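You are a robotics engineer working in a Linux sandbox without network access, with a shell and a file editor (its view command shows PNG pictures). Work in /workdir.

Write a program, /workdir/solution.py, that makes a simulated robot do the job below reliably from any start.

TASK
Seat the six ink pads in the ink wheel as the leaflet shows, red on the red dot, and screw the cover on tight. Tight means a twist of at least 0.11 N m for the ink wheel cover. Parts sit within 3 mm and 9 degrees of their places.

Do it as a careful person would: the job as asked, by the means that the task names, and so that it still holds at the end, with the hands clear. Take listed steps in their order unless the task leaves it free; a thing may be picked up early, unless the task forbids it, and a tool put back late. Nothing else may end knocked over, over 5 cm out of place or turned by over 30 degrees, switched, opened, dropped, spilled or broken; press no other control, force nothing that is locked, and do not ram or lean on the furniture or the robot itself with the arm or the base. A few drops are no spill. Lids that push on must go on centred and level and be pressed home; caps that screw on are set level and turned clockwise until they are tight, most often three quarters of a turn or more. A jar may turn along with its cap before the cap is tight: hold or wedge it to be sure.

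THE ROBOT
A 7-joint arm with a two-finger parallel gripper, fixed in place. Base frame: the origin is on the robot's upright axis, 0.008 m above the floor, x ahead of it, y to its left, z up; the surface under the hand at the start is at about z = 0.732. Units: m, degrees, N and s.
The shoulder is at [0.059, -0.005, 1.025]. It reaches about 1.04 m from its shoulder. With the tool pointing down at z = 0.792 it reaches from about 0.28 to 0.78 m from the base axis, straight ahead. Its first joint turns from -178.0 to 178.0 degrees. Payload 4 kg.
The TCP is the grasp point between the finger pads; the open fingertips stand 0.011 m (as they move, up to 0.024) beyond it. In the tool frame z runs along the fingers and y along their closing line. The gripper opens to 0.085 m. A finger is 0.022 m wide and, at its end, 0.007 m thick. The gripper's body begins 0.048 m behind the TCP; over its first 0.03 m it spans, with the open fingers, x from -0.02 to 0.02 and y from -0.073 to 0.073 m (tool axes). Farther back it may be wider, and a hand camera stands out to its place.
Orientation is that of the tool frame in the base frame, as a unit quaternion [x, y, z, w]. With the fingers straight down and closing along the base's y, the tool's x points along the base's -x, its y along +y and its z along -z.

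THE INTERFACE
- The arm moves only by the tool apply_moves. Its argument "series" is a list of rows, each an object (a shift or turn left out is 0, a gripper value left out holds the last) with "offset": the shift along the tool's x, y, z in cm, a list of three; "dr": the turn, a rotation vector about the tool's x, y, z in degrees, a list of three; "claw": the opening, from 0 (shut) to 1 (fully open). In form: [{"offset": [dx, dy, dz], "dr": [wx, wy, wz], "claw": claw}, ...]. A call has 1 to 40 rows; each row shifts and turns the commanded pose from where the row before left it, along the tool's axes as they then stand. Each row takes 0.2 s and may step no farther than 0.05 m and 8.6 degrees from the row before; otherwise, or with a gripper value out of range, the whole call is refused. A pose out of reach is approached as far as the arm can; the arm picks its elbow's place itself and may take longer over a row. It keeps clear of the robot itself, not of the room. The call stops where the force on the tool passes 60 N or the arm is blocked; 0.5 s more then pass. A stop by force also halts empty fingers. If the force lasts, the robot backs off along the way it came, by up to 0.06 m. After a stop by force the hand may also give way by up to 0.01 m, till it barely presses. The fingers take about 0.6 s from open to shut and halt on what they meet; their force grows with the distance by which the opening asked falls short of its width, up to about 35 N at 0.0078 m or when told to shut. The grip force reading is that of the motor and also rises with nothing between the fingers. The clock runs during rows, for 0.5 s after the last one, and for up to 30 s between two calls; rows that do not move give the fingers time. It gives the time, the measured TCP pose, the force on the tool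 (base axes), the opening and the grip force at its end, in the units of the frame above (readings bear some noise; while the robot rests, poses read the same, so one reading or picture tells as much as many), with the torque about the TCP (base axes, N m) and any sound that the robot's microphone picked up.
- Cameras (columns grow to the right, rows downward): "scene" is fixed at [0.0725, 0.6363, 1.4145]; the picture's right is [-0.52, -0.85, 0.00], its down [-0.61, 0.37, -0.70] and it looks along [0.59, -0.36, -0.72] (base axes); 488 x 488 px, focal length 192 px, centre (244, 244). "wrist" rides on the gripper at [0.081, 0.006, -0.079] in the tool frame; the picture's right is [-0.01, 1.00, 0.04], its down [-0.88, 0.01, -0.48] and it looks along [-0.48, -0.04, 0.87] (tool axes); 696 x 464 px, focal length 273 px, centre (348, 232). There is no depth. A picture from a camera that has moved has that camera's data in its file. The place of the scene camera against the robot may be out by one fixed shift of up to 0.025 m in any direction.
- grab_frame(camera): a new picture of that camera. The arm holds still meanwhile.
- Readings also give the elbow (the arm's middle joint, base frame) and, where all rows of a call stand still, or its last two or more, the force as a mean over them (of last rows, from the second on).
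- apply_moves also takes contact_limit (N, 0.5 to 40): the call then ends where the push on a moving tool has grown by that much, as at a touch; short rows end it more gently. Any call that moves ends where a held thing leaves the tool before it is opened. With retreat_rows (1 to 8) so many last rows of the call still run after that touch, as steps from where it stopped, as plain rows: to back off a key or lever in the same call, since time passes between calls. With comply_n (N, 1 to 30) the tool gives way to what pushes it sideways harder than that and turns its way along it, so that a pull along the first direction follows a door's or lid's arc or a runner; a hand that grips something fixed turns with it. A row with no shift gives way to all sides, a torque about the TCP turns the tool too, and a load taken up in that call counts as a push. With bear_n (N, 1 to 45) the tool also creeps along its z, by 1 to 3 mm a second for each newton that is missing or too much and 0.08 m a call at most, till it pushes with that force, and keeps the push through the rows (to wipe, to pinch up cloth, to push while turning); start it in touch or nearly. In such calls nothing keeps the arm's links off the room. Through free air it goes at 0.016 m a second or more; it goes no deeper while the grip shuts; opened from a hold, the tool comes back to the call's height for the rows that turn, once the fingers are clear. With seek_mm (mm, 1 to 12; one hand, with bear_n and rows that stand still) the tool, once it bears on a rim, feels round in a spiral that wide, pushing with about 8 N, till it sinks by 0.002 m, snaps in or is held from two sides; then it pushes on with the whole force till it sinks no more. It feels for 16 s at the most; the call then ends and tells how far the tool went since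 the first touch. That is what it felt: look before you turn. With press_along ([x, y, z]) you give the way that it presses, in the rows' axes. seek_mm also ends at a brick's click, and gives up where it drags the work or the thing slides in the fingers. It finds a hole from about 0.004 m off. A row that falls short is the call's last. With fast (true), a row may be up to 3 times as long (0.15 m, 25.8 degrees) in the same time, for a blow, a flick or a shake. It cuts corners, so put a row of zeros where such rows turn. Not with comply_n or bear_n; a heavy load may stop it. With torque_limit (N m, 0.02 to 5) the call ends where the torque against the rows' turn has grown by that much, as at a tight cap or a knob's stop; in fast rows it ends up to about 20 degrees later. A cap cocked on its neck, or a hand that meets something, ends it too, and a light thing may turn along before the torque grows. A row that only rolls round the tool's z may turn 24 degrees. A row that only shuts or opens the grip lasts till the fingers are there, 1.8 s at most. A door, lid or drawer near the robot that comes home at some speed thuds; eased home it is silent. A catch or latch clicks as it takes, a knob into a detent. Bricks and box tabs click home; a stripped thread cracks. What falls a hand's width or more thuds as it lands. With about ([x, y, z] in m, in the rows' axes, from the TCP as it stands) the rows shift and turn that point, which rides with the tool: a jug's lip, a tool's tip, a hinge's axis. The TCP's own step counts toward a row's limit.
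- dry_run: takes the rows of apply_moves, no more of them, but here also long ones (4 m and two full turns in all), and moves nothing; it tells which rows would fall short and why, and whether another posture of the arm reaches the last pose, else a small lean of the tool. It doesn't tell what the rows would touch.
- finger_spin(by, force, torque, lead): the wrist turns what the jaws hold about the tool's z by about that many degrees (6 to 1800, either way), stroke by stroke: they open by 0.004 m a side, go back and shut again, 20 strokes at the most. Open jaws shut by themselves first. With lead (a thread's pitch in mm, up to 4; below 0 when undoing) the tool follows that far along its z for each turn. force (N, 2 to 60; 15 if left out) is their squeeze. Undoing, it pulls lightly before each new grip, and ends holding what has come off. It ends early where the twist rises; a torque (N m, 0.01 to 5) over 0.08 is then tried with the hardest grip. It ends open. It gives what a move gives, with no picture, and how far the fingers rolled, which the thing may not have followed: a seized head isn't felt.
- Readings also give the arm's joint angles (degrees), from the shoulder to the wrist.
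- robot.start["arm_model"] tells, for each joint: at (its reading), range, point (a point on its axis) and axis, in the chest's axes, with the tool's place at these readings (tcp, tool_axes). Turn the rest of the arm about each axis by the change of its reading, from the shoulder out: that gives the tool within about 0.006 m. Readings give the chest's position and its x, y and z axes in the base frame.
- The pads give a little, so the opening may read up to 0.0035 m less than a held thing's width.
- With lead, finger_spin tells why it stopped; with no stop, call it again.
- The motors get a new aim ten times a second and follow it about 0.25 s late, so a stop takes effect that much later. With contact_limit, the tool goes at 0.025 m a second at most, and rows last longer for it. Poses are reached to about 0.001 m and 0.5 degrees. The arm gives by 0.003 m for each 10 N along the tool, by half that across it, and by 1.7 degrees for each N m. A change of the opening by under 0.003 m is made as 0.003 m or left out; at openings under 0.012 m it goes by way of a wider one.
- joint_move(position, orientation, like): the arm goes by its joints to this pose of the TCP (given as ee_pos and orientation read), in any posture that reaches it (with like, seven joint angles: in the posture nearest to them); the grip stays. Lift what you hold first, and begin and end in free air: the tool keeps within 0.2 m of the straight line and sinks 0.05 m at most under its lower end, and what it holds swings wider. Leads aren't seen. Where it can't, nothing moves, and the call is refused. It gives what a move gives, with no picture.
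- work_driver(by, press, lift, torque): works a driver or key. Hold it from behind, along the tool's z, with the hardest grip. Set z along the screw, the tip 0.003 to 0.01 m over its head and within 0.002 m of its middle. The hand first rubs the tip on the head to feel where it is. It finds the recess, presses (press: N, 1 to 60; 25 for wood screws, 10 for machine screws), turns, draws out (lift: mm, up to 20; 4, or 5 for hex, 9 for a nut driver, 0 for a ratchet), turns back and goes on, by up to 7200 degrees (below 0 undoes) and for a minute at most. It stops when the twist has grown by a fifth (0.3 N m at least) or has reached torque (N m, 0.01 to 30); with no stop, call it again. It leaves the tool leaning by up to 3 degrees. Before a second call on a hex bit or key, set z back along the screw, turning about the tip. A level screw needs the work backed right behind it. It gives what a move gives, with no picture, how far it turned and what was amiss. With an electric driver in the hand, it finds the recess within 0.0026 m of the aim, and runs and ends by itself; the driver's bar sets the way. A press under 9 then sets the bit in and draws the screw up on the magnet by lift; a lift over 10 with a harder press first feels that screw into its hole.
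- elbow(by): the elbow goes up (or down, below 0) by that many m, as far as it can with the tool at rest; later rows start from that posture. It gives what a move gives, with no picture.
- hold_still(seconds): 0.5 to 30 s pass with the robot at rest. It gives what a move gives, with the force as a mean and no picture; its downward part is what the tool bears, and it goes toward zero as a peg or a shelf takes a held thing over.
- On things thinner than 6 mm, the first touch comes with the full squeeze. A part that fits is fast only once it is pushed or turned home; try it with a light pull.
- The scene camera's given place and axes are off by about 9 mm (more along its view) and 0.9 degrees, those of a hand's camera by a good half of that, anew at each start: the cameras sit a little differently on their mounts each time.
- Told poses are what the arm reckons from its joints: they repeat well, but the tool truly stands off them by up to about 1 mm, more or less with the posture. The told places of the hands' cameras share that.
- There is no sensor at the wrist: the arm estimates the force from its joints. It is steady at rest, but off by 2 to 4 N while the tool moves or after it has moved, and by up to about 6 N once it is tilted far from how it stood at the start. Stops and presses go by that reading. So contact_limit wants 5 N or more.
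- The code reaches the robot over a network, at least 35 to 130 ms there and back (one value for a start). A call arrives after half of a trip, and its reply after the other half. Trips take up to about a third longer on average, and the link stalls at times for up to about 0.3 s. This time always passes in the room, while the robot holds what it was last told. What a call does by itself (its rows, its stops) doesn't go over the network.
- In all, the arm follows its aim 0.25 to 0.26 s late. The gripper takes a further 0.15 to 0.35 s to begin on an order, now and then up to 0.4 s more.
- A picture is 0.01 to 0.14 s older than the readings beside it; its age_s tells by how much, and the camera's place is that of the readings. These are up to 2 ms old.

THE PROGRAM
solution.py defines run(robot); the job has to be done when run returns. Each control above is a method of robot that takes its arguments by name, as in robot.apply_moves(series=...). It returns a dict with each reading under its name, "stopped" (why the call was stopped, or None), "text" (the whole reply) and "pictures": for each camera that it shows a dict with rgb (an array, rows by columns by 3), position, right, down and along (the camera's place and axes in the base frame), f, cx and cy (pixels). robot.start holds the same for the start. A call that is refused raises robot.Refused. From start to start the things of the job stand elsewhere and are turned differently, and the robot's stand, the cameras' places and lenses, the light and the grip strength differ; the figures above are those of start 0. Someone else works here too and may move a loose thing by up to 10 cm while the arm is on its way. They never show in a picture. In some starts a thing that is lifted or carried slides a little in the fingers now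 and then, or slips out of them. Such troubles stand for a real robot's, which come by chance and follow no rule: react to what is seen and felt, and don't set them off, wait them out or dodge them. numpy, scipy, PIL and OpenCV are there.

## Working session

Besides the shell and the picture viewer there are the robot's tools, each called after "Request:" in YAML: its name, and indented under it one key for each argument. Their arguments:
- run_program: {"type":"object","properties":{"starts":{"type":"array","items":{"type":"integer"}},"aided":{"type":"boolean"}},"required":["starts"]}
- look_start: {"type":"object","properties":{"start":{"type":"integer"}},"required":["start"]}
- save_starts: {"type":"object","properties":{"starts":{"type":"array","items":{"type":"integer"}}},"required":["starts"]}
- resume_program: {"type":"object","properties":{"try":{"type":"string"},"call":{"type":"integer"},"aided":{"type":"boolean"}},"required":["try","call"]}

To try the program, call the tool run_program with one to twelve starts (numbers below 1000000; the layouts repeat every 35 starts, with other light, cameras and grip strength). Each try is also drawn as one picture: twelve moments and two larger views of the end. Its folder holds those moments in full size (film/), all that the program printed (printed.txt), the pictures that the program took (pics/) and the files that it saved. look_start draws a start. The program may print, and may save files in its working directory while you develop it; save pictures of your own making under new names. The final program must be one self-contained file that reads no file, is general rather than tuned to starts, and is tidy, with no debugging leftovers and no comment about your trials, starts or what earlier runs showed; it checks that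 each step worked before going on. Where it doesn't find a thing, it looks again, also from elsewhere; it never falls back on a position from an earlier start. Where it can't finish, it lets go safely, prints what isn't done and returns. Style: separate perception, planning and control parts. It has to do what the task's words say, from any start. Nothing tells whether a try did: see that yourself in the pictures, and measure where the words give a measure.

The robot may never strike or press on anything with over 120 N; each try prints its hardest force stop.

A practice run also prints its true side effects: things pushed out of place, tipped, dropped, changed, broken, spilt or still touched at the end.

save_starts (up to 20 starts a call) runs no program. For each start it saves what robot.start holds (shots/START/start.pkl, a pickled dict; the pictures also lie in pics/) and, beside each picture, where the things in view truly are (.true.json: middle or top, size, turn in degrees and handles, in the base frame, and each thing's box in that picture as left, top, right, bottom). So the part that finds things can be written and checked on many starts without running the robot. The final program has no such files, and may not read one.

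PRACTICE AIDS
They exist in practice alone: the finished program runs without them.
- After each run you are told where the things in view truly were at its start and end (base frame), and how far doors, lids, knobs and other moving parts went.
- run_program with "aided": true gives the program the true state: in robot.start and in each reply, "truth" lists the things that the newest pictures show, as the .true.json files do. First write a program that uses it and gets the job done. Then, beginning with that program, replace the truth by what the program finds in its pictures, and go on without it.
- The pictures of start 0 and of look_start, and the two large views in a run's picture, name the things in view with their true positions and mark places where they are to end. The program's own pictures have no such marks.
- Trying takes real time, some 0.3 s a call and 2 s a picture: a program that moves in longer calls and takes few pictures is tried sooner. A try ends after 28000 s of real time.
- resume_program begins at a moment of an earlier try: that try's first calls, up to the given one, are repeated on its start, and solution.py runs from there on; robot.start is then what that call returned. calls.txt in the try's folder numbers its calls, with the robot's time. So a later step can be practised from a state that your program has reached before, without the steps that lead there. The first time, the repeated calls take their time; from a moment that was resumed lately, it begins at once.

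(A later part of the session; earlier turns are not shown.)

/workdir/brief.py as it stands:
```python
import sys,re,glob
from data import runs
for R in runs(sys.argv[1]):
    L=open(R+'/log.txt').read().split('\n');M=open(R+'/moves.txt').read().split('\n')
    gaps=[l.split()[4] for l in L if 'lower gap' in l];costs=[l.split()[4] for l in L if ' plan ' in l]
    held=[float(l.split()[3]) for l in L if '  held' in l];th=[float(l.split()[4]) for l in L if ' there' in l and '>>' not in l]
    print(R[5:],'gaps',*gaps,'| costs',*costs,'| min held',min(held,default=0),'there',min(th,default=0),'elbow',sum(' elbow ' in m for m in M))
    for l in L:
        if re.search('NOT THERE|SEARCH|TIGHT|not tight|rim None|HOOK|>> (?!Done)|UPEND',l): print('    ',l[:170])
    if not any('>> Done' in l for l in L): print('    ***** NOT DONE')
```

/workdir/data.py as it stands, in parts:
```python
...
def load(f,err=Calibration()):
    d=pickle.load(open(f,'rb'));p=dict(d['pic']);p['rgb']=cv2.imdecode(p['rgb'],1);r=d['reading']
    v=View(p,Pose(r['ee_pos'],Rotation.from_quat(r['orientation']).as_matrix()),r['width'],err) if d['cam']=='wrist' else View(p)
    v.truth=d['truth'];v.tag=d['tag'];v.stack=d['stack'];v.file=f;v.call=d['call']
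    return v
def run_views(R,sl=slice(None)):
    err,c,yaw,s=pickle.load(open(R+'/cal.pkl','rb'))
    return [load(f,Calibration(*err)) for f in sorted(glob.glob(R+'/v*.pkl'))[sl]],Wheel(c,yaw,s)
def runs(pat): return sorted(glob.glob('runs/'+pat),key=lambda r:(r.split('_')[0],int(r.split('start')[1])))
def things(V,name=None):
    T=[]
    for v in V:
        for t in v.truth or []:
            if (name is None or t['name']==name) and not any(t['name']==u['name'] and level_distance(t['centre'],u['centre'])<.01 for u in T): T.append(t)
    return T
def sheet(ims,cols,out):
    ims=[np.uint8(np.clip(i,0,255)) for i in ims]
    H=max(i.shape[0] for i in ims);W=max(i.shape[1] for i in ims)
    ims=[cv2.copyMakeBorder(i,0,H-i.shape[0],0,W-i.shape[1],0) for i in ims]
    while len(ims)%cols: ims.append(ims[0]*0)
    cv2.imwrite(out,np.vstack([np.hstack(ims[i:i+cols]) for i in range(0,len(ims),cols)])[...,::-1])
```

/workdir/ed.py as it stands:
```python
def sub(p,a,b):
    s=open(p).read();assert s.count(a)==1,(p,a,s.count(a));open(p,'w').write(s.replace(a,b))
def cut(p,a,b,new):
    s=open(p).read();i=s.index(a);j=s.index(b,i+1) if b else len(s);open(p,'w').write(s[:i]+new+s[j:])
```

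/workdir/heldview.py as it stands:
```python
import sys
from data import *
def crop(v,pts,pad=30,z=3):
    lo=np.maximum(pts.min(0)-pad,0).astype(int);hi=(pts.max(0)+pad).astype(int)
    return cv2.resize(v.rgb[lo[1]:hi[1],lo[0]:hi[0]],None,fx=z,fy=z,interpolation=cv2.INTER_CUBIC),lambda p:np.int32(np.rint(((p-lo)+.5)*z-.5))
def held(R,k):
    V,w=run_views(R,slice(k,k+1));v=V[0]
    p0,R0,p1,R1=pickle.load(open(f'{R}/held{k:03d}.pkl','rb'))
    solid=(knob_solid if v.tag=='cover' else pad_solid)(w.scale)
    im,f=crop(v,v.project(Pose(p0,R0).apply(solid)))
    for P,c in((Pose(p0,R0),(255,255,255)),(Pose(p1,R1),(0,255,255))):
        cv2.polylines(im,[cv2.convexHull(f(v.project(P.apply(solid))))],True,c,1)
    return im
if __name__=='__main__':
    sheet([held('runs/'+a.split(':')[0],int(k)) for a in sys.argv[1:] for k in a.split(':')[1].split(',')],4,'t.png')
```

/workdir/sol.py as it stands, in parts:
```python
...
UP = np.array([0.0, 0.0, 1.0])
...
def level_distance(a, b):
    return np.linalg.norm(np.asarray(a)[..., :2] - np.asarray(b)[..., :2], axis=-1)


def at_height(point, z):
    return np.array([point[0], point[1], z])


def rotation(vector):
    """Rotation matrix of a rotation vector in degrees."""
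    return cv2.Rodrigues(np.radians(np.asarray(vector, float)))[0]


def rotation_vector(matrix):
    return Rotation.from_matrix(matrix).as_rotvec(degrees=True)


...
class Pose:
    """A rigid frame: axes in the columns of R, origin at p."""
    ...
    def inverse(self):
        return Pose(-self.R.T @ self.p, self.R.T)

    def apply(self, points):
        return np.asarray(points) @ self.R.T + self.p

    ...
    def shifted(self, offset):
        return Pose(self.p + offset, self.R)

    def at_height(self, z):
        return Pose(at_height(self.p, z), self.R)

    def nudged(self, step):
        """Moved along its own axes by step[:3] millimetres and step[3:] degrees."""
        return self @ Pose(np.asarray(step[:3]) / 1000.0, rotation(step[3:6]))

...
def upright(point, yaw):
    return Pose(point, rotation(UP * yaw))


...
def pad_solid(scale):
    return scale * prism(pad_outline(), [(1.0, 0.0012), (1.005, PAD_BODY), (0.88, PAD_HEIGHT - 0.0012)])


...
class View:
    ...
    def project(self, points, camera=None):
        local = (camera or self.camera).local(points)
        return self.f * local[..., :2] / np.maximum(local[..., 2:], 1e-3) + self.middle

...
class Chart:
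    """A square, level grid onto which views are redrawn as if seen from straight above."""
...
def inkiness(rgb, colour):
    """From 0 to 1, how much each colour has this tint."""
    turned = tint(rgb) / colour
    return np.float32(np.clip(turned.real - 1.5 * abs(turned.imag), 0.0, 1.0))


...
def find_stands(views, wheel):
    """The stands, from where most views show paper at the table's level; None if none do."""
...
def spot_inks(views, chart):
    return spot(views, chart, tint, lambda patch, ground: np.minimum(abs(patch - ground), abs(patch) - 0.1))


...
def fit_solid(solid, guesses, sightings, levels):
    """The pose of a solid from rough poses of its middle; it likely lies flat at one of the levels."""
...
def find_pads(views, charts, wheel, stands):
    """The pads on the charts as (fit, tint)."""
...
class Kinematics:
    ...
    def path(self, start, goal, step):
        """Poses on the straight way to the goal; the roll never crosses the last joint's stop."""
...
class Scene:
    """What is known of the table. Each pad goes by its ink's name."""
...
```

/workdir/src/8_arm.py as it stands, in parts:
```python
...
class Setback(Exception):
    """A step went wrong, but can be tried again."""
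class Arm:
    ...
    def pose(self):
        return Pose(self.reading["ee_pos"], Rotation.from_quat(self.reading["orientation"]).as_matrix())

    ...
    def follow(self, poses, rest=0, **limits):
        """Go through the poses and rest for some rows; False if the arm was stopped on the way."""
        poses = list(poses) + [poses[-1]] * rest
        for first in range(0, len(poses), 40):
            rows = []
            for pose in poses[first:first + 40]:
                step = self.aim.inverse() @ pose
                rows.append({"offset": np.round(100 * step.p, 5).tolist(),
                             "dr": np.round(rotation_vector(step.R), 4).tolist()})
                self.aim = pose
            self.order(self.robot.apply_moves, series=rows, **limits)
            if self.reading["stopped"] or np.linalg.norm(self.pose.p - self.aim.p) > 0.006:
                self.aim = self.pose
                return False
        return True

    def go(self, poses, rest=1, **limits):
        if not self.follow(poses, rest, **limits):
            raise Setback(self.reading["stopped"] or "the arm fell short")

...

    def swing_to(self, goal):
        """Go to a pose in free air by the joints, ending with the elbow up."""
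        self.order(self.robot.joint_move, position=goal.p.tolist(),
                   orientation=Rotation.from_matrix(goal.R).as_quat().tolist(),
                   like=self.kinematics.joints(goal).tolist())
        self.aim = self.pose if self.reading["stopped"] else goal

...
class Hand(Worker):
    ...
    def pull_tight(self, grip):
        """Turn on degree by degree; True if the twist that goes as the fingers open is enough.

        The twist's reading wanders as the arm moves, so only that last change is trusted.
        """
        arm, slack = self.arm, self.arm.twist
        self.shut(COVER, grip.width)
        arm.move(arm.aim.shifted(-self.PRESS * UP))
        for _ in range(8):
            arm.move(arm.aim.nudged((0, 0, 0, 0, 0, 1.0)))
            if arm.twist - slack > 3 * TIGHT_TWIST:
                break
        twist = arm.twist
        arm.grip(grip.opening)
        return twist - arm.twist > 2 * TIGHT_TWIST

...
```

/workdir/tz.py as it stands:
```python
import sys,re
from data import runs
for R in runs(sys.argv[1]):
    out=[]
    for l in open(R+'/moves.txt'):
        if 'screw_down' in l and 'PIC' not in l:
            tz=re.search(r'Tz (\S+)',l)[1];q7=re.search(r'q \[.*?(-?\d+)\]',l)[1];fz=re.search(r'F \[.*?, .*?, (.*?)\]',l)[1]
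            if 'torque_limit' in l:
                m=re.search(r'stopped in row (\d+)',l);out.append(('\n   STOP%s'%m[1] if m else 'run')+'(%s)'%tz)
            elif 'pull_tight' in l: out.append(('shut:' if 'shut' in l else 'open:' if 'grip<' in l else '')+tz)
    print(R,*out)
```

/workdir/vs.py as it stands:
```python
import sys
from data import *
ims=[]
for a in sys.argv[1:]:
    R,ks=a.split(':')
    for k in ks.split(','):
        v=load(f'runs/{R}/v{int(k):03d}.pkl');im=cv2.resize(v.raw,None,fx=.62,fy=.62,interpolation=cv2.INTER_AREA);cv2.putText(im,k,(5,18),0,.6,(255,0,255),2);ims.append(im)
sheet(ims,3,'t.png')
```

```bash
cd /workdir; python brief.py '015*'
```

```text
015_start1 gaps 0.4 0.5 1.2 0.6 0.8 0.5 0.8 | costs 0.0 0.0 0.2 0.0 0.5 0.0 0.5 | min held 0.68 there 0.64 elbow 1
     157 v56 SEARCH green
     295 v92 TIGHT [0.11, 0.14, 0.23, 0.43, 0.45, 0.12]
     307 v92 TIGHT [0.2, 0.2, 0.18, 0.34, 0.39, 0.02]
015_start3 gaps 0.1 0.6 0.0 0.1 0.6 0.4 1.4 | costs 0.0 0.0 0.0 0.4 0.0 0.0 0.0 | min held 0.77 there 0.72 elbow 3
     257 v72 not tight [0.15, 0.0, 0.15, 0.06, 0.08, 0.1]
     272 v72 TIGHT [0.48, 0.43, 0.48, 0.47, 0.49, 0.16]
     282 v72 TIGHT [0.06, 0.15, 0.06, 0.22, 0.53, 0.04]
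015_start4 gaps 0.7 1.2 -0.1 -0.1 0.5 -0.7 0.3 | costs 0.0 2.0 0.1 0.0 0.0 0.1 0.5 | min held 0.77 there 0.79 elbow 2
     265 v80 not tight [0.04, 0.02, 0.04, 0.02, 0.05, 0.12]
     284 v80 TIGHT [0.13, 0.13, 0.19, 0.22, 0.19, -0.11]
     293 v80 TIGHT [-0.14, -0.08, -0.07, 0.09, 0.21, -0.19]
015_start5 gaps 0.9 -0.0 0.8 0.8 -0.1 0.4 1.4 | costs 1.6 0.0 0.0 0.1 0.0 0.1 0.2 | min held 0.66 there 0.75 elbow 0
     255 v72 TIGHT [0.16, 0.03, 0.03, 0.04, 0.42, -0.12]
     266 v72 TIGHT [-0.06, 0.08, 0.14, 0.07, 0.41, -0.09]
015_start6 gaps 0.7 3.1 0.5 2.3 0.6 0.7 0.5 | costs 0.0 0.0 0.0 0.2 1.5 0.1 0.5 | min held 0.69 there 0.71 elbow 1
     252 v72 TIGHT [0.18, 0.19, 0.2, 0.2, 0.48, 0.13]
     262 v72 TIGHT [0.03, -0.08, 0.25, 0.28, 0.54, 0.09]
015_start7 gaps 3.9 0.5 0.3 0.7 2.7 0.8 1.4 | costs 0.2 0.2 0.0 0.0 0.0 0.0 0.0 | min held 0.71 there 0.58 elbow 0
     234 v72 not tight [0.07, 0.06, 0.05, 0.1, 0.01, -0.03]
     249 v72 not tight [0.06, 0.02, 0.06, 0.07, 0.09, 0.13]
     268 v72 not tight [0.01, 0.1, 0.12, 0.05, 0.07, 0.04]
     283 v72 not tight [-0.06, -0.08, -0.01, 0.02, 0.07, -0.04]
     310 v72 not tight [0.01, 0.04, 0.09, 0.04, 0.04, -0.05]
     322 v72 TIGHT [0.21, 0.25, 0.16, 0.31, 0.49, 0.06]
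     331 v72 TIGHT [-0.15, -0.17, -0.21, 0.15, 0.27, -0.2]
015_start10 gaps 0.6 0.3 0.1 0.1 0.7 -0.0 0.4 | costs 0.0 0.0 0.0 0.0 0.4 0.6 1.0 1.2 1.4 1.4 1.5 0.0 0.0 1.0 | min held 0.74 there 0.69 elbow 0
     121 v42 >> Trying again to seat the purple pad: the fingers met something.
     135 v46 >> Trying again to seat the purple pad: the fingers met something.
     149 v50 >> Trying again to seat the purple pad: the fingers met something.
     163 v54 >> Trying again to seat the purple pad: the fingers met something.
     177 v58 >> Trying again to seat the purple pad: the fingers met something.
     191 v62 >> Trying again to seat the purple pad: the fingers met something.
     205 v66 >> Trying again to seat the purple pad: the fingers met something.
     347 v100 TIGHT [0.02, -0.03, 0.17, 0.21, 0.69, -0.1]
     358 v100 TIGHT [-0.12, 0.1, 0.14, 0.16, 0.49, -0.16]
015_start11 gaps 1.5 0.5 0.4 1.0 1.7 0.5 0.5 | costs 0.0 1.2 0.0 0.0 0.5 0.7 0.0 | min held 0.73 there 0.65 elbow 4
     259 v75 TIGHT [0.13, 0.06, 0.06, 0.32, 0.62, 0.12]
     270 v75 TIGHT [-0.19, 0.04, 0.06, 0.1, 0.4, -0.11]
015_start12 gaps -0.1 0.4 0.6 0.8 1.2 0.6 -0.1 | costs 0.0 0.0 0.1 0.0 0.0 0.1 0.5 | min held 0.74 there 0.72 elbow 1
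     239 v72 not tight [0.03, -0.01, 0.15, 0.23, 0.17, 0.04]
     258 v72 not tight [0.12, 0.32, 0.24, 0.16, 0.19, 0.21]
     281 v72 not tight [0.24, 0.33, 0.32, 0.25, 0.21, 0.09]
     293 v72 TIGHT [0.34, 0.3, 0.38, 0.18, 0.62, 0.19]
     304 v72 TIGHT [0.13, 0.35, 0.22, 0.35, 0.74, 0.13]
015_start14 gaps 1.3 0.2 0.7 0.3 0.6 0.9 -0.3 | costs 0.8 1.2 0.0 0.6 0.0 0.0 0.2 | min held 0.75 there 0.64 elbow 1
     239 v72 not tight [-0.03, -0.1, -0.08, 0.01, 0.0, 0.02]
     264 v72 TIGHT [0.25, 0.24, 0.19, 0.38, 0.5, 0.05]
     275 v72 TIGHT [0.06, 0.14, 0.06, 0.27, 0.39, -0.05]
015_start15 gaps 3.2 0.7 0.6 0.2 0.3 0.5 0.2 | costs 1.2 0.0 0.0 0.0 0.0 0.0 0.8 | min held 0.76 there 0.61 elbow 1
     255 v72 not tight [-0.09, -0.06, 0.14, 0.18, 0.3, 0.17]
     266 v72 TIGHT [0.13, 0.14, 0.18, 0.1, 0.58, 0.17]
     276 v72 TIGHT [0.29, -0.06, 0.36, 0.07, 0.54, 0.25]
015_start16 gaps 0.3 0.3 0.2 0.4 0.3 0.1 0.3 | costs 0.0 0.0 0.0 0.0 0.0 0.0 0.0 0.0 | min held 0.7 there 0.72 elbow 3
     212 v71 >> Trying again to set the cover on: stopped in row 7: the held thing left the tool; the commanded pose is now the measured one.
     283 v84 not tight [0.27, 0.29, 0.32, 0.3, 0.27, 0.16]
     297 v84 TIGHT [0.14, 0.25, 0.29, 0.41, 0.6, 0.22]
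     311 v84 TIGHT [0.2, 0.23, 0.27, 0.27, 0.31, 0.01]
```

```bash
cd /workdir && cp sol.py versions/v015.py; grep -A4 "locate purple" runs/015_start10/log.txt | grep -v "there\|>>" | head -24; grep "reach<pick" runs/015_start10/moves.txt | cut -c1-200 | sed -n 4,11p; python vs.py 015_start10:39,41,42,46,66,70
```

```text
116 v41 locate purple [669.8  -8.3  -0. ] tilt 0 ERR [-0.6  0.6 -0. ] yaw -0 true tilt 0
116 v41  plan purple 0.0 head -15 pitch 0 cost 0.0 roll 117->-37
130 v45 locate purple [669.6  -8.2  -0. ] tilt 0 ERR [-0.8  0.7 -0. ] yaw -1 true tilt 0
130 v45  plan purple 0.4 head 165 pitch 0 cost 0.0 roll -63->143
144 v49 locate purple [669.7  -8.2  -0. ] tilt 0 ERR [-0.8  0.7 -0. ] yaw -0 true tilt 0
144 v49  plan purple 0.6 head 15 pitch 0 cost 0.0 roll 147->-7
158 v53 locate purple [669.6  -8.4  -0. ] tilt 0 ERR [-0.9  0.4 -0. ] yaw -0 true tilt 0
158 v53  plan purple 1.0 head -15 pitch 20 cost 1.0 roll 118->-38
172 v57 locate purple [669.4  -8.2  -0. ] tilt 0 ERR [-1.   0.8 -0. ] yaw -2 true tilt 0
172 v57  plan purple 1.2 head -15 pitch 20 cost 1.0 roll 116->-37
186 v61 locate purple [669.6  -8.    0. ] tilt 0 ERR [-0.8  0.9 -0. ] yaw -0 true tilt 0
186 v61  plan purple 1.4 head 165 pitch 20 cost 1.0 roll -63->142
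200 v65 locate purple [669.5  -7.9  -0. ] tilt 0 ERR [-0.7  1.2 -0. ] yaw -3 true tilt 0
200 v65  plan purple 1.4 head 165 pitch 20 cost 1.0 roll -65->143
214 v69 locate purple [669.5  -8.3  -0. ] tilt 0 ERR [-0.9  0.6 -0.1] yaw -1 true tilt 0
214 v69  plan purple 1.5 head -35 pitch 0 cost 1.5 roll 97->-57
221 v71   held 0.83 [ 0.1 -0.  -0.  -0.  -0.1 -0.2] w 28.3
224 v72   held 0.91 [-0.2  0.1  0.1  0.  -0.5  0.2] w 28.3
121 apply_ {'series': 13, 'contact_limit': 9} t 228.4 [0.6687, -0.009, 0.7724] F [-1.7, 0.3, 3.0] Tz -0.08 w 0.0372 q [-10, 58, -20, 68, 19, 57, 105]   order<follow<feel<reach<pick<put_on_wheel<seat_p
135 apply_ {'series': 13, 'contact_limit': 9} t 254.2 [0.6688, -0.0093, 0.7725] F [-1.1, -1.5, 2.2] Tz -0.06 w 0.0372 q [8, 57, 20, 69, -20, 58, -50]   order<follow<feel<reach<pick<put_on_wheel<seat_p
149 apply_ {'series': 13, 'contact_limit': 9} t 279.7 [0.6684, -0.0091, 0.7727] F [0.5, -0.7, 1.8] Tz -0.01 w 0.0372 q [-14, 59, -27, 68, 27, 59, 131]   order<follow<feel<reach<pick<put_on_wheel<seat_
163 apply_ {'series': 13, 'contact_limit': 9} t 311.4 [0.669, -0.0123, 0.775] F [-1.0, -0.6, 2.5] Tz -0.06 w 0.0372 q [-19, 68, -27, 50, 8, 76, 119]   order<follow<feel<reach<pick<put_on_wheel<seat_pa
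177 apply_ {'series': 13, 'contact_limit': 9} t 341.1 [0.6677, -0.0091, 0.7755] F [0.5, -0.3, 3.1] Tz -0.05 w 0.0372 q [5, 53, -6, 79, 34, 47, 83]   order<follow<feel<reach<pick<put_on_wheel<seat_pad<
191 apply_ {'series': 13, 'contact_limit': 9} t 366.7 [0.6692, -0.0121, 0.7761] F [-0.8, -1.1, 1.2] Tz -0.01 w 0.0372 q [-5, 65, 13, 51, -28, 79, -43]   order<follow<feel<reach<pick<put_on_wheel<seat_
205 apply_ {'series': 13, 'contact_limit': 9} t 397.0 [0.6677, -0.0088, 0.7767] F [1.0, -0.5, 2.9] Tz 0.03 w 0.0372 q [27, 57, 35, 80, -14, 44, -64]   order<follow<feel<reach<pick<put_on_wheel<seat_pa
219 apply_ {'series': 13, 'contact_limit': 9} t 422.8 [0.6685, -0.0105, 0.7743] F [-0.2, -0.1, 2.3] Tz 0.14 w 0.038 q [-6, 56, -10, 68, 9, 56, 92]   order<follow<feel<reach<pick<put_on_wheel<seat_pad<
```

View /workdir/t.png

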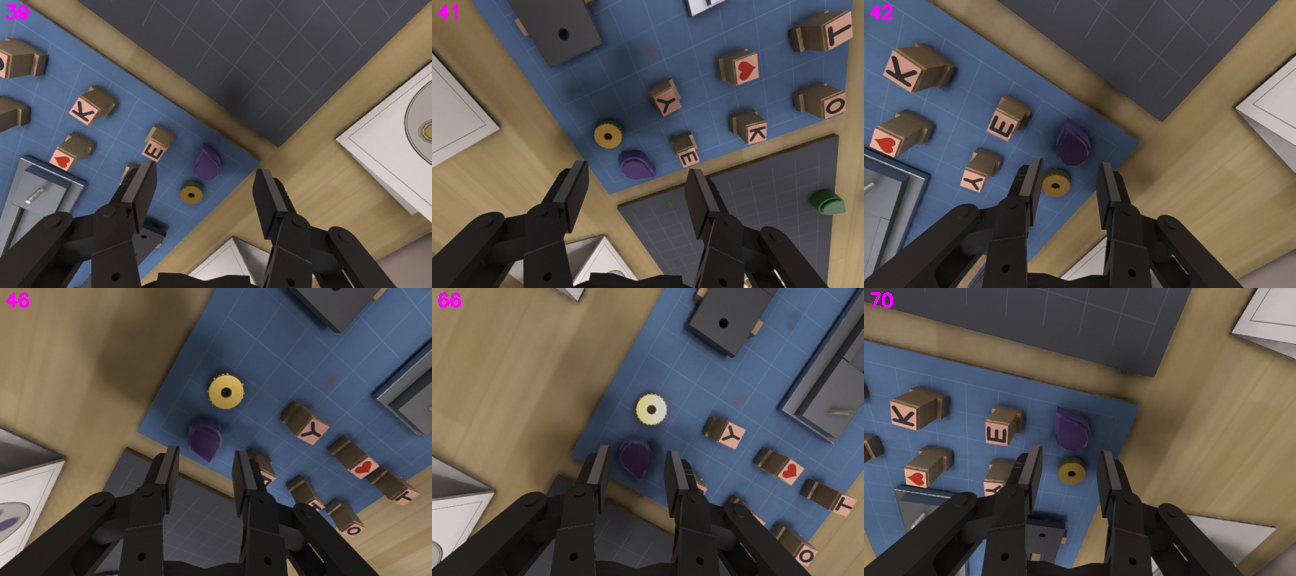

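```bash
cd /workdir && sed -n 97,121p runs/015_start10/moves.txt | grep -v PIC | sed 's/order<//; s/<put_on.*//; s/<g<.*//' | cut -c1-250; head -1 runs/015_start10/log.txt
```

```text
98 apply_ {'series': 13, 'contact_limit': 9} t 181.9 [0.6116, 0.1575, 0.7763] F [1.2, -0.7, 1.6] Tz 0.05 w 0.0372 q [32, 55, 32, 79, -32, 56, -83]   follow<feel<reach<pick
99 apply_ {'series': 1} t 183.1 [0.6116, 0.1575, 0.7764] F [1.1, -0.4, 1.8] Tz 0.06 w 0.0276 q [32, 54, 32, 79, -32, 56, -83]   grip<shut<pick
101 apply_ {'series': 6} t 184.9 [0.6115, 0.1574, 0.836] F [-2.5, -1.3, -1.0] Tz -0.16 w 0.0276 q [33, 50, 34, 76, -29, 62, -85]   follow<go<move<carry
102 apply_ {'series': 25} t 190.5 [0.5965, 0.2687, 0.8356] F [-1.1, -2.1, 0.8] Tz -0.18 w 0.0276 q [22, 51, -9, 68, 8, 62, 52]   follow<go<travel<carry
104 apply_ {'series': 8, 'contact_limit': 10} t 192.9 [0.597, 0.2677, 0.8107] F [1.5, -1.1, 2.0] Tz 0.13 w 0.0276 q [22, 52, -9, 69, 8, 59, 52]   follow<feel<lower<g
105 apply_ {'series': 4, 'contact_limit': 10} t 194.2 [0.5969, 0.2669, 0.8005] F [0.2, -0.5, 1.5] Tz 0.0 w 0.0276 q [22, 53, -9, 70, 8, 58, 52]   follow<feel<lower<g
106 apply_ {'series': 15, 'contact_limit': 7} t 197.6 [0.5973, 0.2675, 0.7877] F [-0.1, -0.3, 1.9] Tz -0.07 w 0.0276 q [22, 54, -8, 70, 8, 56, 52] stopped in row 14: the force on the tool changed by as much as was asked; the commanded po STOPPED foll
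107 apply_ {'series': 1} t 198.8 [0.5973, 0.2675, 0.7876] F [-0.4, -0.5, 1.8] Tz -0.07 w 0.0372 q [22, 54, -8, 70, 8, 56, 52]   grip<release
108 apply_ {'series': 8} t 200.9 [0.5965, 0.2665, 0.8389] F [-1.3, -2.6, -0.2] Tz -0.15 w 0.0372 q [22, 50, -9, 68, 8, 62, 53]   follow<go<move<rise<release
110 apply_ {'series': 1} t 202.3 [0.5965, 0.2665, 0.8387] F [-1.4, -2.6, -0.2] Tz -0.14 w 0.0653 q [22, 50, -9, 68, 8, 62, 53]   grip<look_closely<locate
111 apply_ {'series': 10} t 204.9 [0.6504, 0.0216, 0.8331] F [-0.4, 0.8, 2.0] Tz 0.12 w 0.0653 q [-8, 51, -20, 70, 17, 61, 106]   follow<go<travel<look_from<look_closely<locate
113 apply_ {'series': 18} t 209.1 [0.7027, -0.0092, 0.8326] F [-0.6, -0.7, 0.8] Tz -0.04 w 0.0653 q [2, 56, 8, 56, -8, 68, 4]   follow<go<travel<look_from<look_closely<locate
115 apply_ {'series': 18} t 213.4 [0.6497, -0.0382, 0.833] F [-1.2, 1.2, 1.7] Tz -0.09 w 0.0653 q [13, 53, 36, 72, -31, 65, -96]   follow<go<travel<look_from<look_closely<locate
117 apply_ {'series': 32} t 222.4 [0.6685, -0.0096, 0.8354] F [0.7, -1.7, 1.2] Tz -0.04 w 0.0653 q [-11, 53, -21, 65, 18, 64, 107]   follow<go<travel<pick
118 apply_ {'series': 1} t 223.6 [0.6686, -0.0096, 0.8357] F [0.4, -1.4, 1.0] Tz -0.03 w 0.0372 q [-11, 53, -21, 65, 18, 64, 106]   grip<pick
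119 apply_ {'series': 5} t 225.2 [0.6686, -0.0093, 0.8072] F [-0.2, -0.9, 2.5] Tz 0.08 w 0.0372 q [-10, 55, -20, 67, 19, 61, 106]   follow<go<move<pick
121 apply_ {'series': 13, 'contact_limit': 9} t 228.4 [0.6687, -0.009, 0.7724] F [-1.7, 0.3, 3.0] Tz -0.08 w 0.0372 q [-10, 58, -20, 68, 19, 57, 105]   follow<feel<reach<pick
27 v11 wheel [616.1 316.9 755.7] 9.0 0.943
```

```bash
cd /workdir && python - <<'E'
from ed import *
p='src/8_arm.py'
cut(p,'    def go(self','    def swing_to','''    def glide(self, poses, rest, **limits):
        """Follow poses in free air, where a gap between the hand and the aim shows that the aim has drifted."""
        arrived = self.follow(poses, rest, **limits)
        drift = self.aim.inverse() @ self.pose
        self.aim = self.aim @ Pose(0.7 * drift.p, rotation(0.3 * rotation_vector(drift.R)))
        return arrived

    def go(self, poses, rest):
        if not self.glide(poses, rest):
            raise Setback(self.reading["stopped"] or "the arm fell short")

    def move(self, goal, step=0.01, rest=1):
        self.go(self.kinematics.path(self.aim, goal, step), rest)

    def feel(self, goal, force, step=0.0015):
        """Creep toward the goal; True if the hand met something."""
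        return not self.glide(self.kinematics.path(self.aim, goal, step), 1, contact_limit=force)

''')
sub(p,'''        arm.move(arm.aim.shifted(-self.PRESS * UP))
        for _ in range(8):
            arm.move(arm.aim.nudged((0, 0, 0, 0, 0, 1.0)))''','''        arm.follow([arm.aim.shifted(-self.PRESS * UP)], rest=1)
        for _ in range(8):
            arm.follow([arm.aim.nudged((0, 0, 0, 0, 0, 1.0))], rest=1)''')
sub(p,"self.aim.p) > 0.006:","self.aim.p) > 0.01:")
E
grep -B2 -A2 SEARCH runs/015_start1/log.txt;  python vs.py 015_start1:46,47,48,57,58,59; cat > t2.py <<'E'
from data import *
V,w=run_views('runs/015_start1',slice(3,18));st=find_stands(V,w)
ch=Chart(at_height(w.centre,w.mat_z+.009),.55,.003)
for f,c in find_pads(V,[ch],w,st): print(f.pose.p,'%.2f'%f.support,'%.2f/%d'%(abs(c),np.angle(c,deg=True)))
E
python t2.py
```

```text
133 v45  rim (array([ 0.1, -0.1]), 0.0)
133 v45  there blue 0.94 [-0.8  0.  -0.  -0.  -0.   0.5]
157 v56 SEARCH green
164 v59  there green 0.67 [ 0.1 -0.2 -0.  -0.  -0.  -0.6]
164 v59 locate green [800.3 -82.3  -6.5] tilt 0 ERR [ 0.8 -0.2 -0.1] yaw 1 true tilt 0
[0.634 0.05  0.747] 0.93 0.54/-7
[ 0.631 -0.02   0.747] 0.96 0.53/14
[0.48  0.252 0.741] 0.87 0.47/-135
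[0.509 0.074 0.746] 0.93 0.53/45
[ 0.68  -0.038  0.747] 0.94 0.39/-100
[ 0.8   -0.083  0.741] 0.84 0.24/135
```

View /workdir/t.png

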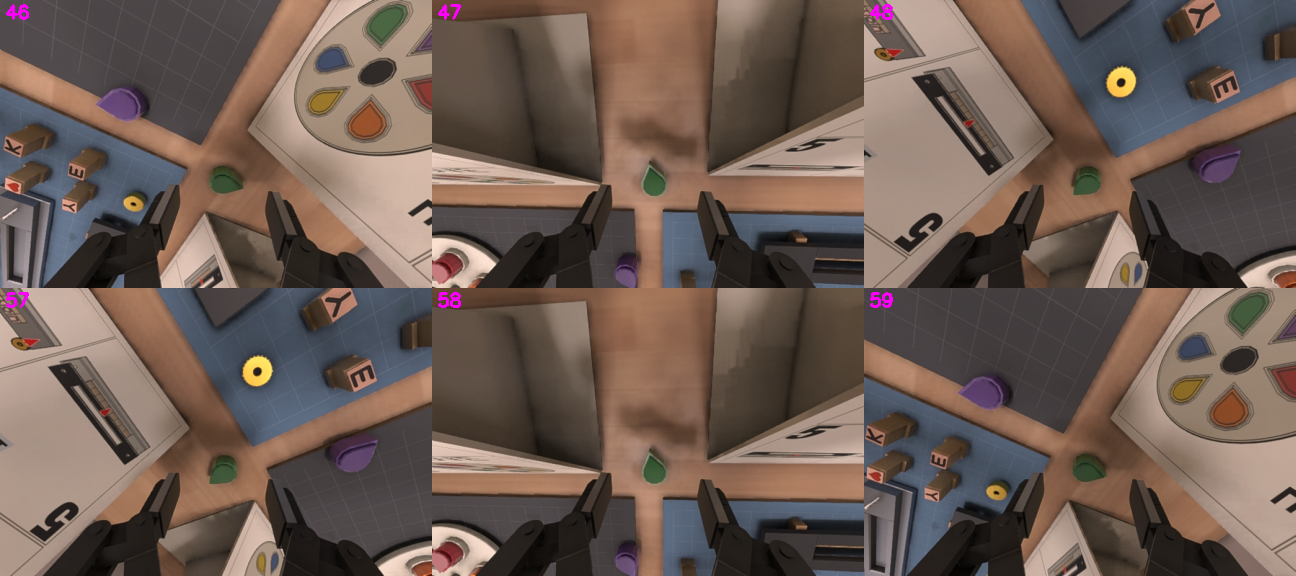

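```bash
cd /workdir && cat > locset.py <<'E'
from data import *
import re
def groups(pat,key='locate'):
    for R in runs(pat):
        try: order,tints=pickle.load(open(R+'/stock.pkl','rb'))
        except Exception: continue
        M=[l.split() for l in open(R+'/moves.txt') if ' PIC ' in l]
        ov=[int(m[2]) for m in M if len(m)>3 and ('take_stock' in m[3] or 'sight_wheel' in m[3])]
        V,w=run_views(R,slice(ov[0],ov[-1]+1));st=find_stands(V,w);del V
        ks=[int(m[2]) for m in M if len(m)>3 and 'look_closely<'+key in m[3]]
        for k in ks[::3]:
            V,_=run_views(R,slice(k,k+3))
            yield R,k,V,Scene(wheel=w,stands=st,order=order,tints=tints)
E
cat > t3.py <<'E'
import sys,sol
from locset import *
rec=[]
f0=sol.fit_solid
def fs(*a,**k):
    r=f0(*a,**k);rec.append(r);return r
sol.fit_solid=fs
for R,k,V,sc in groups(sys.argv[1]):
    if V[0].tag=='cover': continue
    rec.clear()
    place=np.mean([v.tool.p for v in V],0);z=sc.wheel.mat_z+.009
    pads=find_pads(V,[Chart(at_height(place,z+r),.15,.002) for r in (0,.014,.028)],sc.wheel,sc.stands)
    T=things(V)
    for f in rec:
        p=f.pose.apply((-.0055,0,.01));t=min((t for t in T if 'board' not in t['name']),key=lambda t:np.linalg.norm(t['centre']-p))
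        print(R[5:],k,'%.2f'%f.support,t['name'].replace(' ','_'),int(1000*np.linalg.norm(t['centre']-p)),int(1000*level_distance(p,place)),int(f.pose.tilt),flush=True)
E
(python t3.py '015_start1*' > t3a.txt & python t3.py '015_start[3-7]' > t3b.txt; python t3.py '014*' > t3c.txt; wait); cat t3[abc].txt > t3.txt
echo true; awk '$4=="petal_ink_pad" && $5<5' t3.txt | sort -k3 -n | head -14; awk '$4=="petal_ink_pad" && $5<5' t3.txt | wc -l; echo false; awk '!($4=="petal_ink_pad" && $5<5)' t3.txt | sort -k3 -n -r | head -14
```

```text
true
015_start6 18 0.27 petal_ink_pad 3 143 0
015_start14 46 0.30 petal_ink_pad 3 0 0
014_start20 33 0.32 petal_ink_pad 2 104 0
015_start10 81 0.32 petal_ink_pad 4 3 0
015_start1 32 0.34 petal_ink_pad 3 201 0
015_start12 32 0.37 petal_ink_pad 3 176 0
015_start7 32 0.37 petal_ink_pad 3 0 0
014_start13 22 0.38 petal_ink_pad 1 118 0
015_start15 18 0.41 petal_ink_pad 2 8 0
015_start15 18 0.43 petal_ink_pad 2 8 0
014_start13 78 0.45 petal_ink_pad 4 106 0
015_start15 25 0.45 petal_ink_pad 4 2 0
015_start6 18 0.45 petal_ink_pad 1 142 0
015_start4 26 0.56 petal_ink_pad 4 127 0
442
false
015_start16 53 0.74 petal_ink_pad 10 149 16
015_start10 39 0.74 petal_ink_pad 143 128 50
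015_start10 59 0.72 petal_ink_pad 142 128 50
015_start10 43 0.71 petal_ink_pad 143 129 50
015_start12 32 0.69 petal_ink_pad 9 187 20
015_start10 59 0.69 letter_o_block 55 156 44
015_start10 67 0.67 petal_ink_pad 141 127 49
015_start10 67 0.66 letter_o_block 56 156 44
014_start13 40 0.66 petal_ink_pad 10 200 20
015_start1 32 0.63 petal_ink_pad 7 5 26
014_start13 75 0.63 petal_ink_pad 6 99 22
015_start4 26 0.60 thumb_nut 8 142 20
015_start3 53 0.60 petal_ink_pad 9 6 0
015_start10 25 0.60 petal_ink_pad 42 57 43
```

```bash
cd /workdir && grep "015_start1 \(46\|57\) " t3.txt; python - <<'E'
import collections
b=collections.defaultdict(float)
for l in open('t3.txt'):
    R,k,s,n,e,d,t=l.split()
    if int(d)<40: b[R,k]=max(b[R,k],float(s))
print(len(b),sorted((v,k) for k,v in b.items())[:10])
E
grep thumb t3.txt | sort -k3 -n -r | head -5
cat > t4.py <<'E'
from data import *
from heldview import crop
R='runs/015_start1';V,w=run_views(R,slice(46,49));order,tints=pickle.load(open(R+'/stock.pkl','rb'))
ims=[];solid=pad_solid(w.scale);place=np.array([.803,-.082,.75])
ch=Chart(at_height(place,w.mat_z+.009),.15,.002);sp=[s for s in spot_inks(V,ch) if level_distance(s[1],place)<.02];print(sp,tints['green'])
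S=[(v,inkiness(v.rgb,sp[0][2])) for v in V]
f=fit_solid(solid,[upright(place,y) for y in range(0,360,45)],S,w.levels);print(f.support)
for v,l in S:
    im,g=crop(v,v.project(f.pose.apply(solid)),12,4);cv2.polylines(im,[cv2.convexHull(g(v.project(f.pose.apply(solid))))],True,(255,255,255),1);ims.append(im)
    v.rgb=np.dstack([l*255]*3);ims.append(crop(v,v.project(f.pose.apply(solid)),12,4)[0])
sheet(ims,6,'t.png')
E
python t4.py
```

```text
015_start1 46 0.81 petal_ink_pad 0 126 0
015_start1 46 0.65 petal_ink_pad 1 12 0
015_start1 46 0.40 petal_ink_pad 6 5 0
015_start1 46 0.29 petal_ink_pad 34 114 8
015_start1 46 0.32 letter_e_block 36 160 11
015_start1 46 0.27 letter_y_block 24 157 1
015_start1 46 0.41 letter_e_block 5 144 7
015_start1 46 0.37 letter_e_block 37 124 0
015_start1 46 0.13 letter_e_block 38 147 0
015_start1 46 0.44 petal_ink_pad 46 155 20
015_start1 46 0.42 letter_y_block 14 176 22
015_start1 46 0.21 petal_ink_pad 31 117 28
015_start1 46 0.35 thumb_nut 58 56 0
015_start1 46 0.24 letter_e_block 15 128 0
015_start1 57 0.84 petal_ink_pad 0 127 0
015_start1 57 0.63 petal_ink_pad 0 12 0
015_start1 57 0.37 petal_ink_pad 6 4 0
015_start1 57 0.32 petal_ink_pad 35 114 11
015_start1 57 0.35 letter_e_block 35 159 7
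015_start1 57 0.39 letter_e_block 10 147 0
015_start1 57 0.42 letter_e_block 35 123 41
015_start1 57 0.11 letter_e_block 36 143 0
015_start1 57 0.45 petal_ink_pad 46 155 21
015_start1 57 0.18 petal_ink_pad 31 117 24
015_start1 57 0.43 letter_y_block 13 175 22
015_start1 57 0.36 thumb_nut 59 56 8
112 [(0.63, ('015_start1', '57')), (0.65, ('015_start1', '46')), (0.67, ('015_start11', '53')), (0.72, ('014_start13', '78')), (0.72, ('015_start12', '39')), (0.76, ('014_start20', '61')), (0.76, ('015_start16', '60')), (0.77, ('015_start4', '61')), (0.78, ('014_start13', '75')), (0.79, ('015_start6', '46'))]
015_start4 26 0.60 thumb_nut 8 142 20
015_start10 67 0.57 thumb_nut 7 36 7
015_start10 25 0.56 thumb_nut 6 138 12
015_start1 25 0.56 thumb_nut 7 158 19
015_start6 53 0.55 thumb_nut 5 137 15
[(0.22185349464416504, array([ 0.805, -0.082,  0.756]), np.complex128(-0.20968626427154421+0.24414739180469863j))] (-0.1727397+0.16711824j)
0.6467546852236405
```

```bash
cd /workdir && wc -l src/*.py && cat build.sh
```

```text
   19 src/0_head.py
  216 src/1_geometry.py
  140 src/2_views.py
  187 src/3_wheel.py
  154 src/4_table.py
  184 src/5_fit.py
   88 src/6_kinematics.py
  261 src/7_planning.py
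  487 src/8_arm.py
  115 src/9_job.py
 1851 total
#!/bin/bash
# usage: build.sh [dev wrapper files...]
cd /workdir; cat src/[0-9]*.py > sol.py; cat sol.py "$@" > solution.py
```

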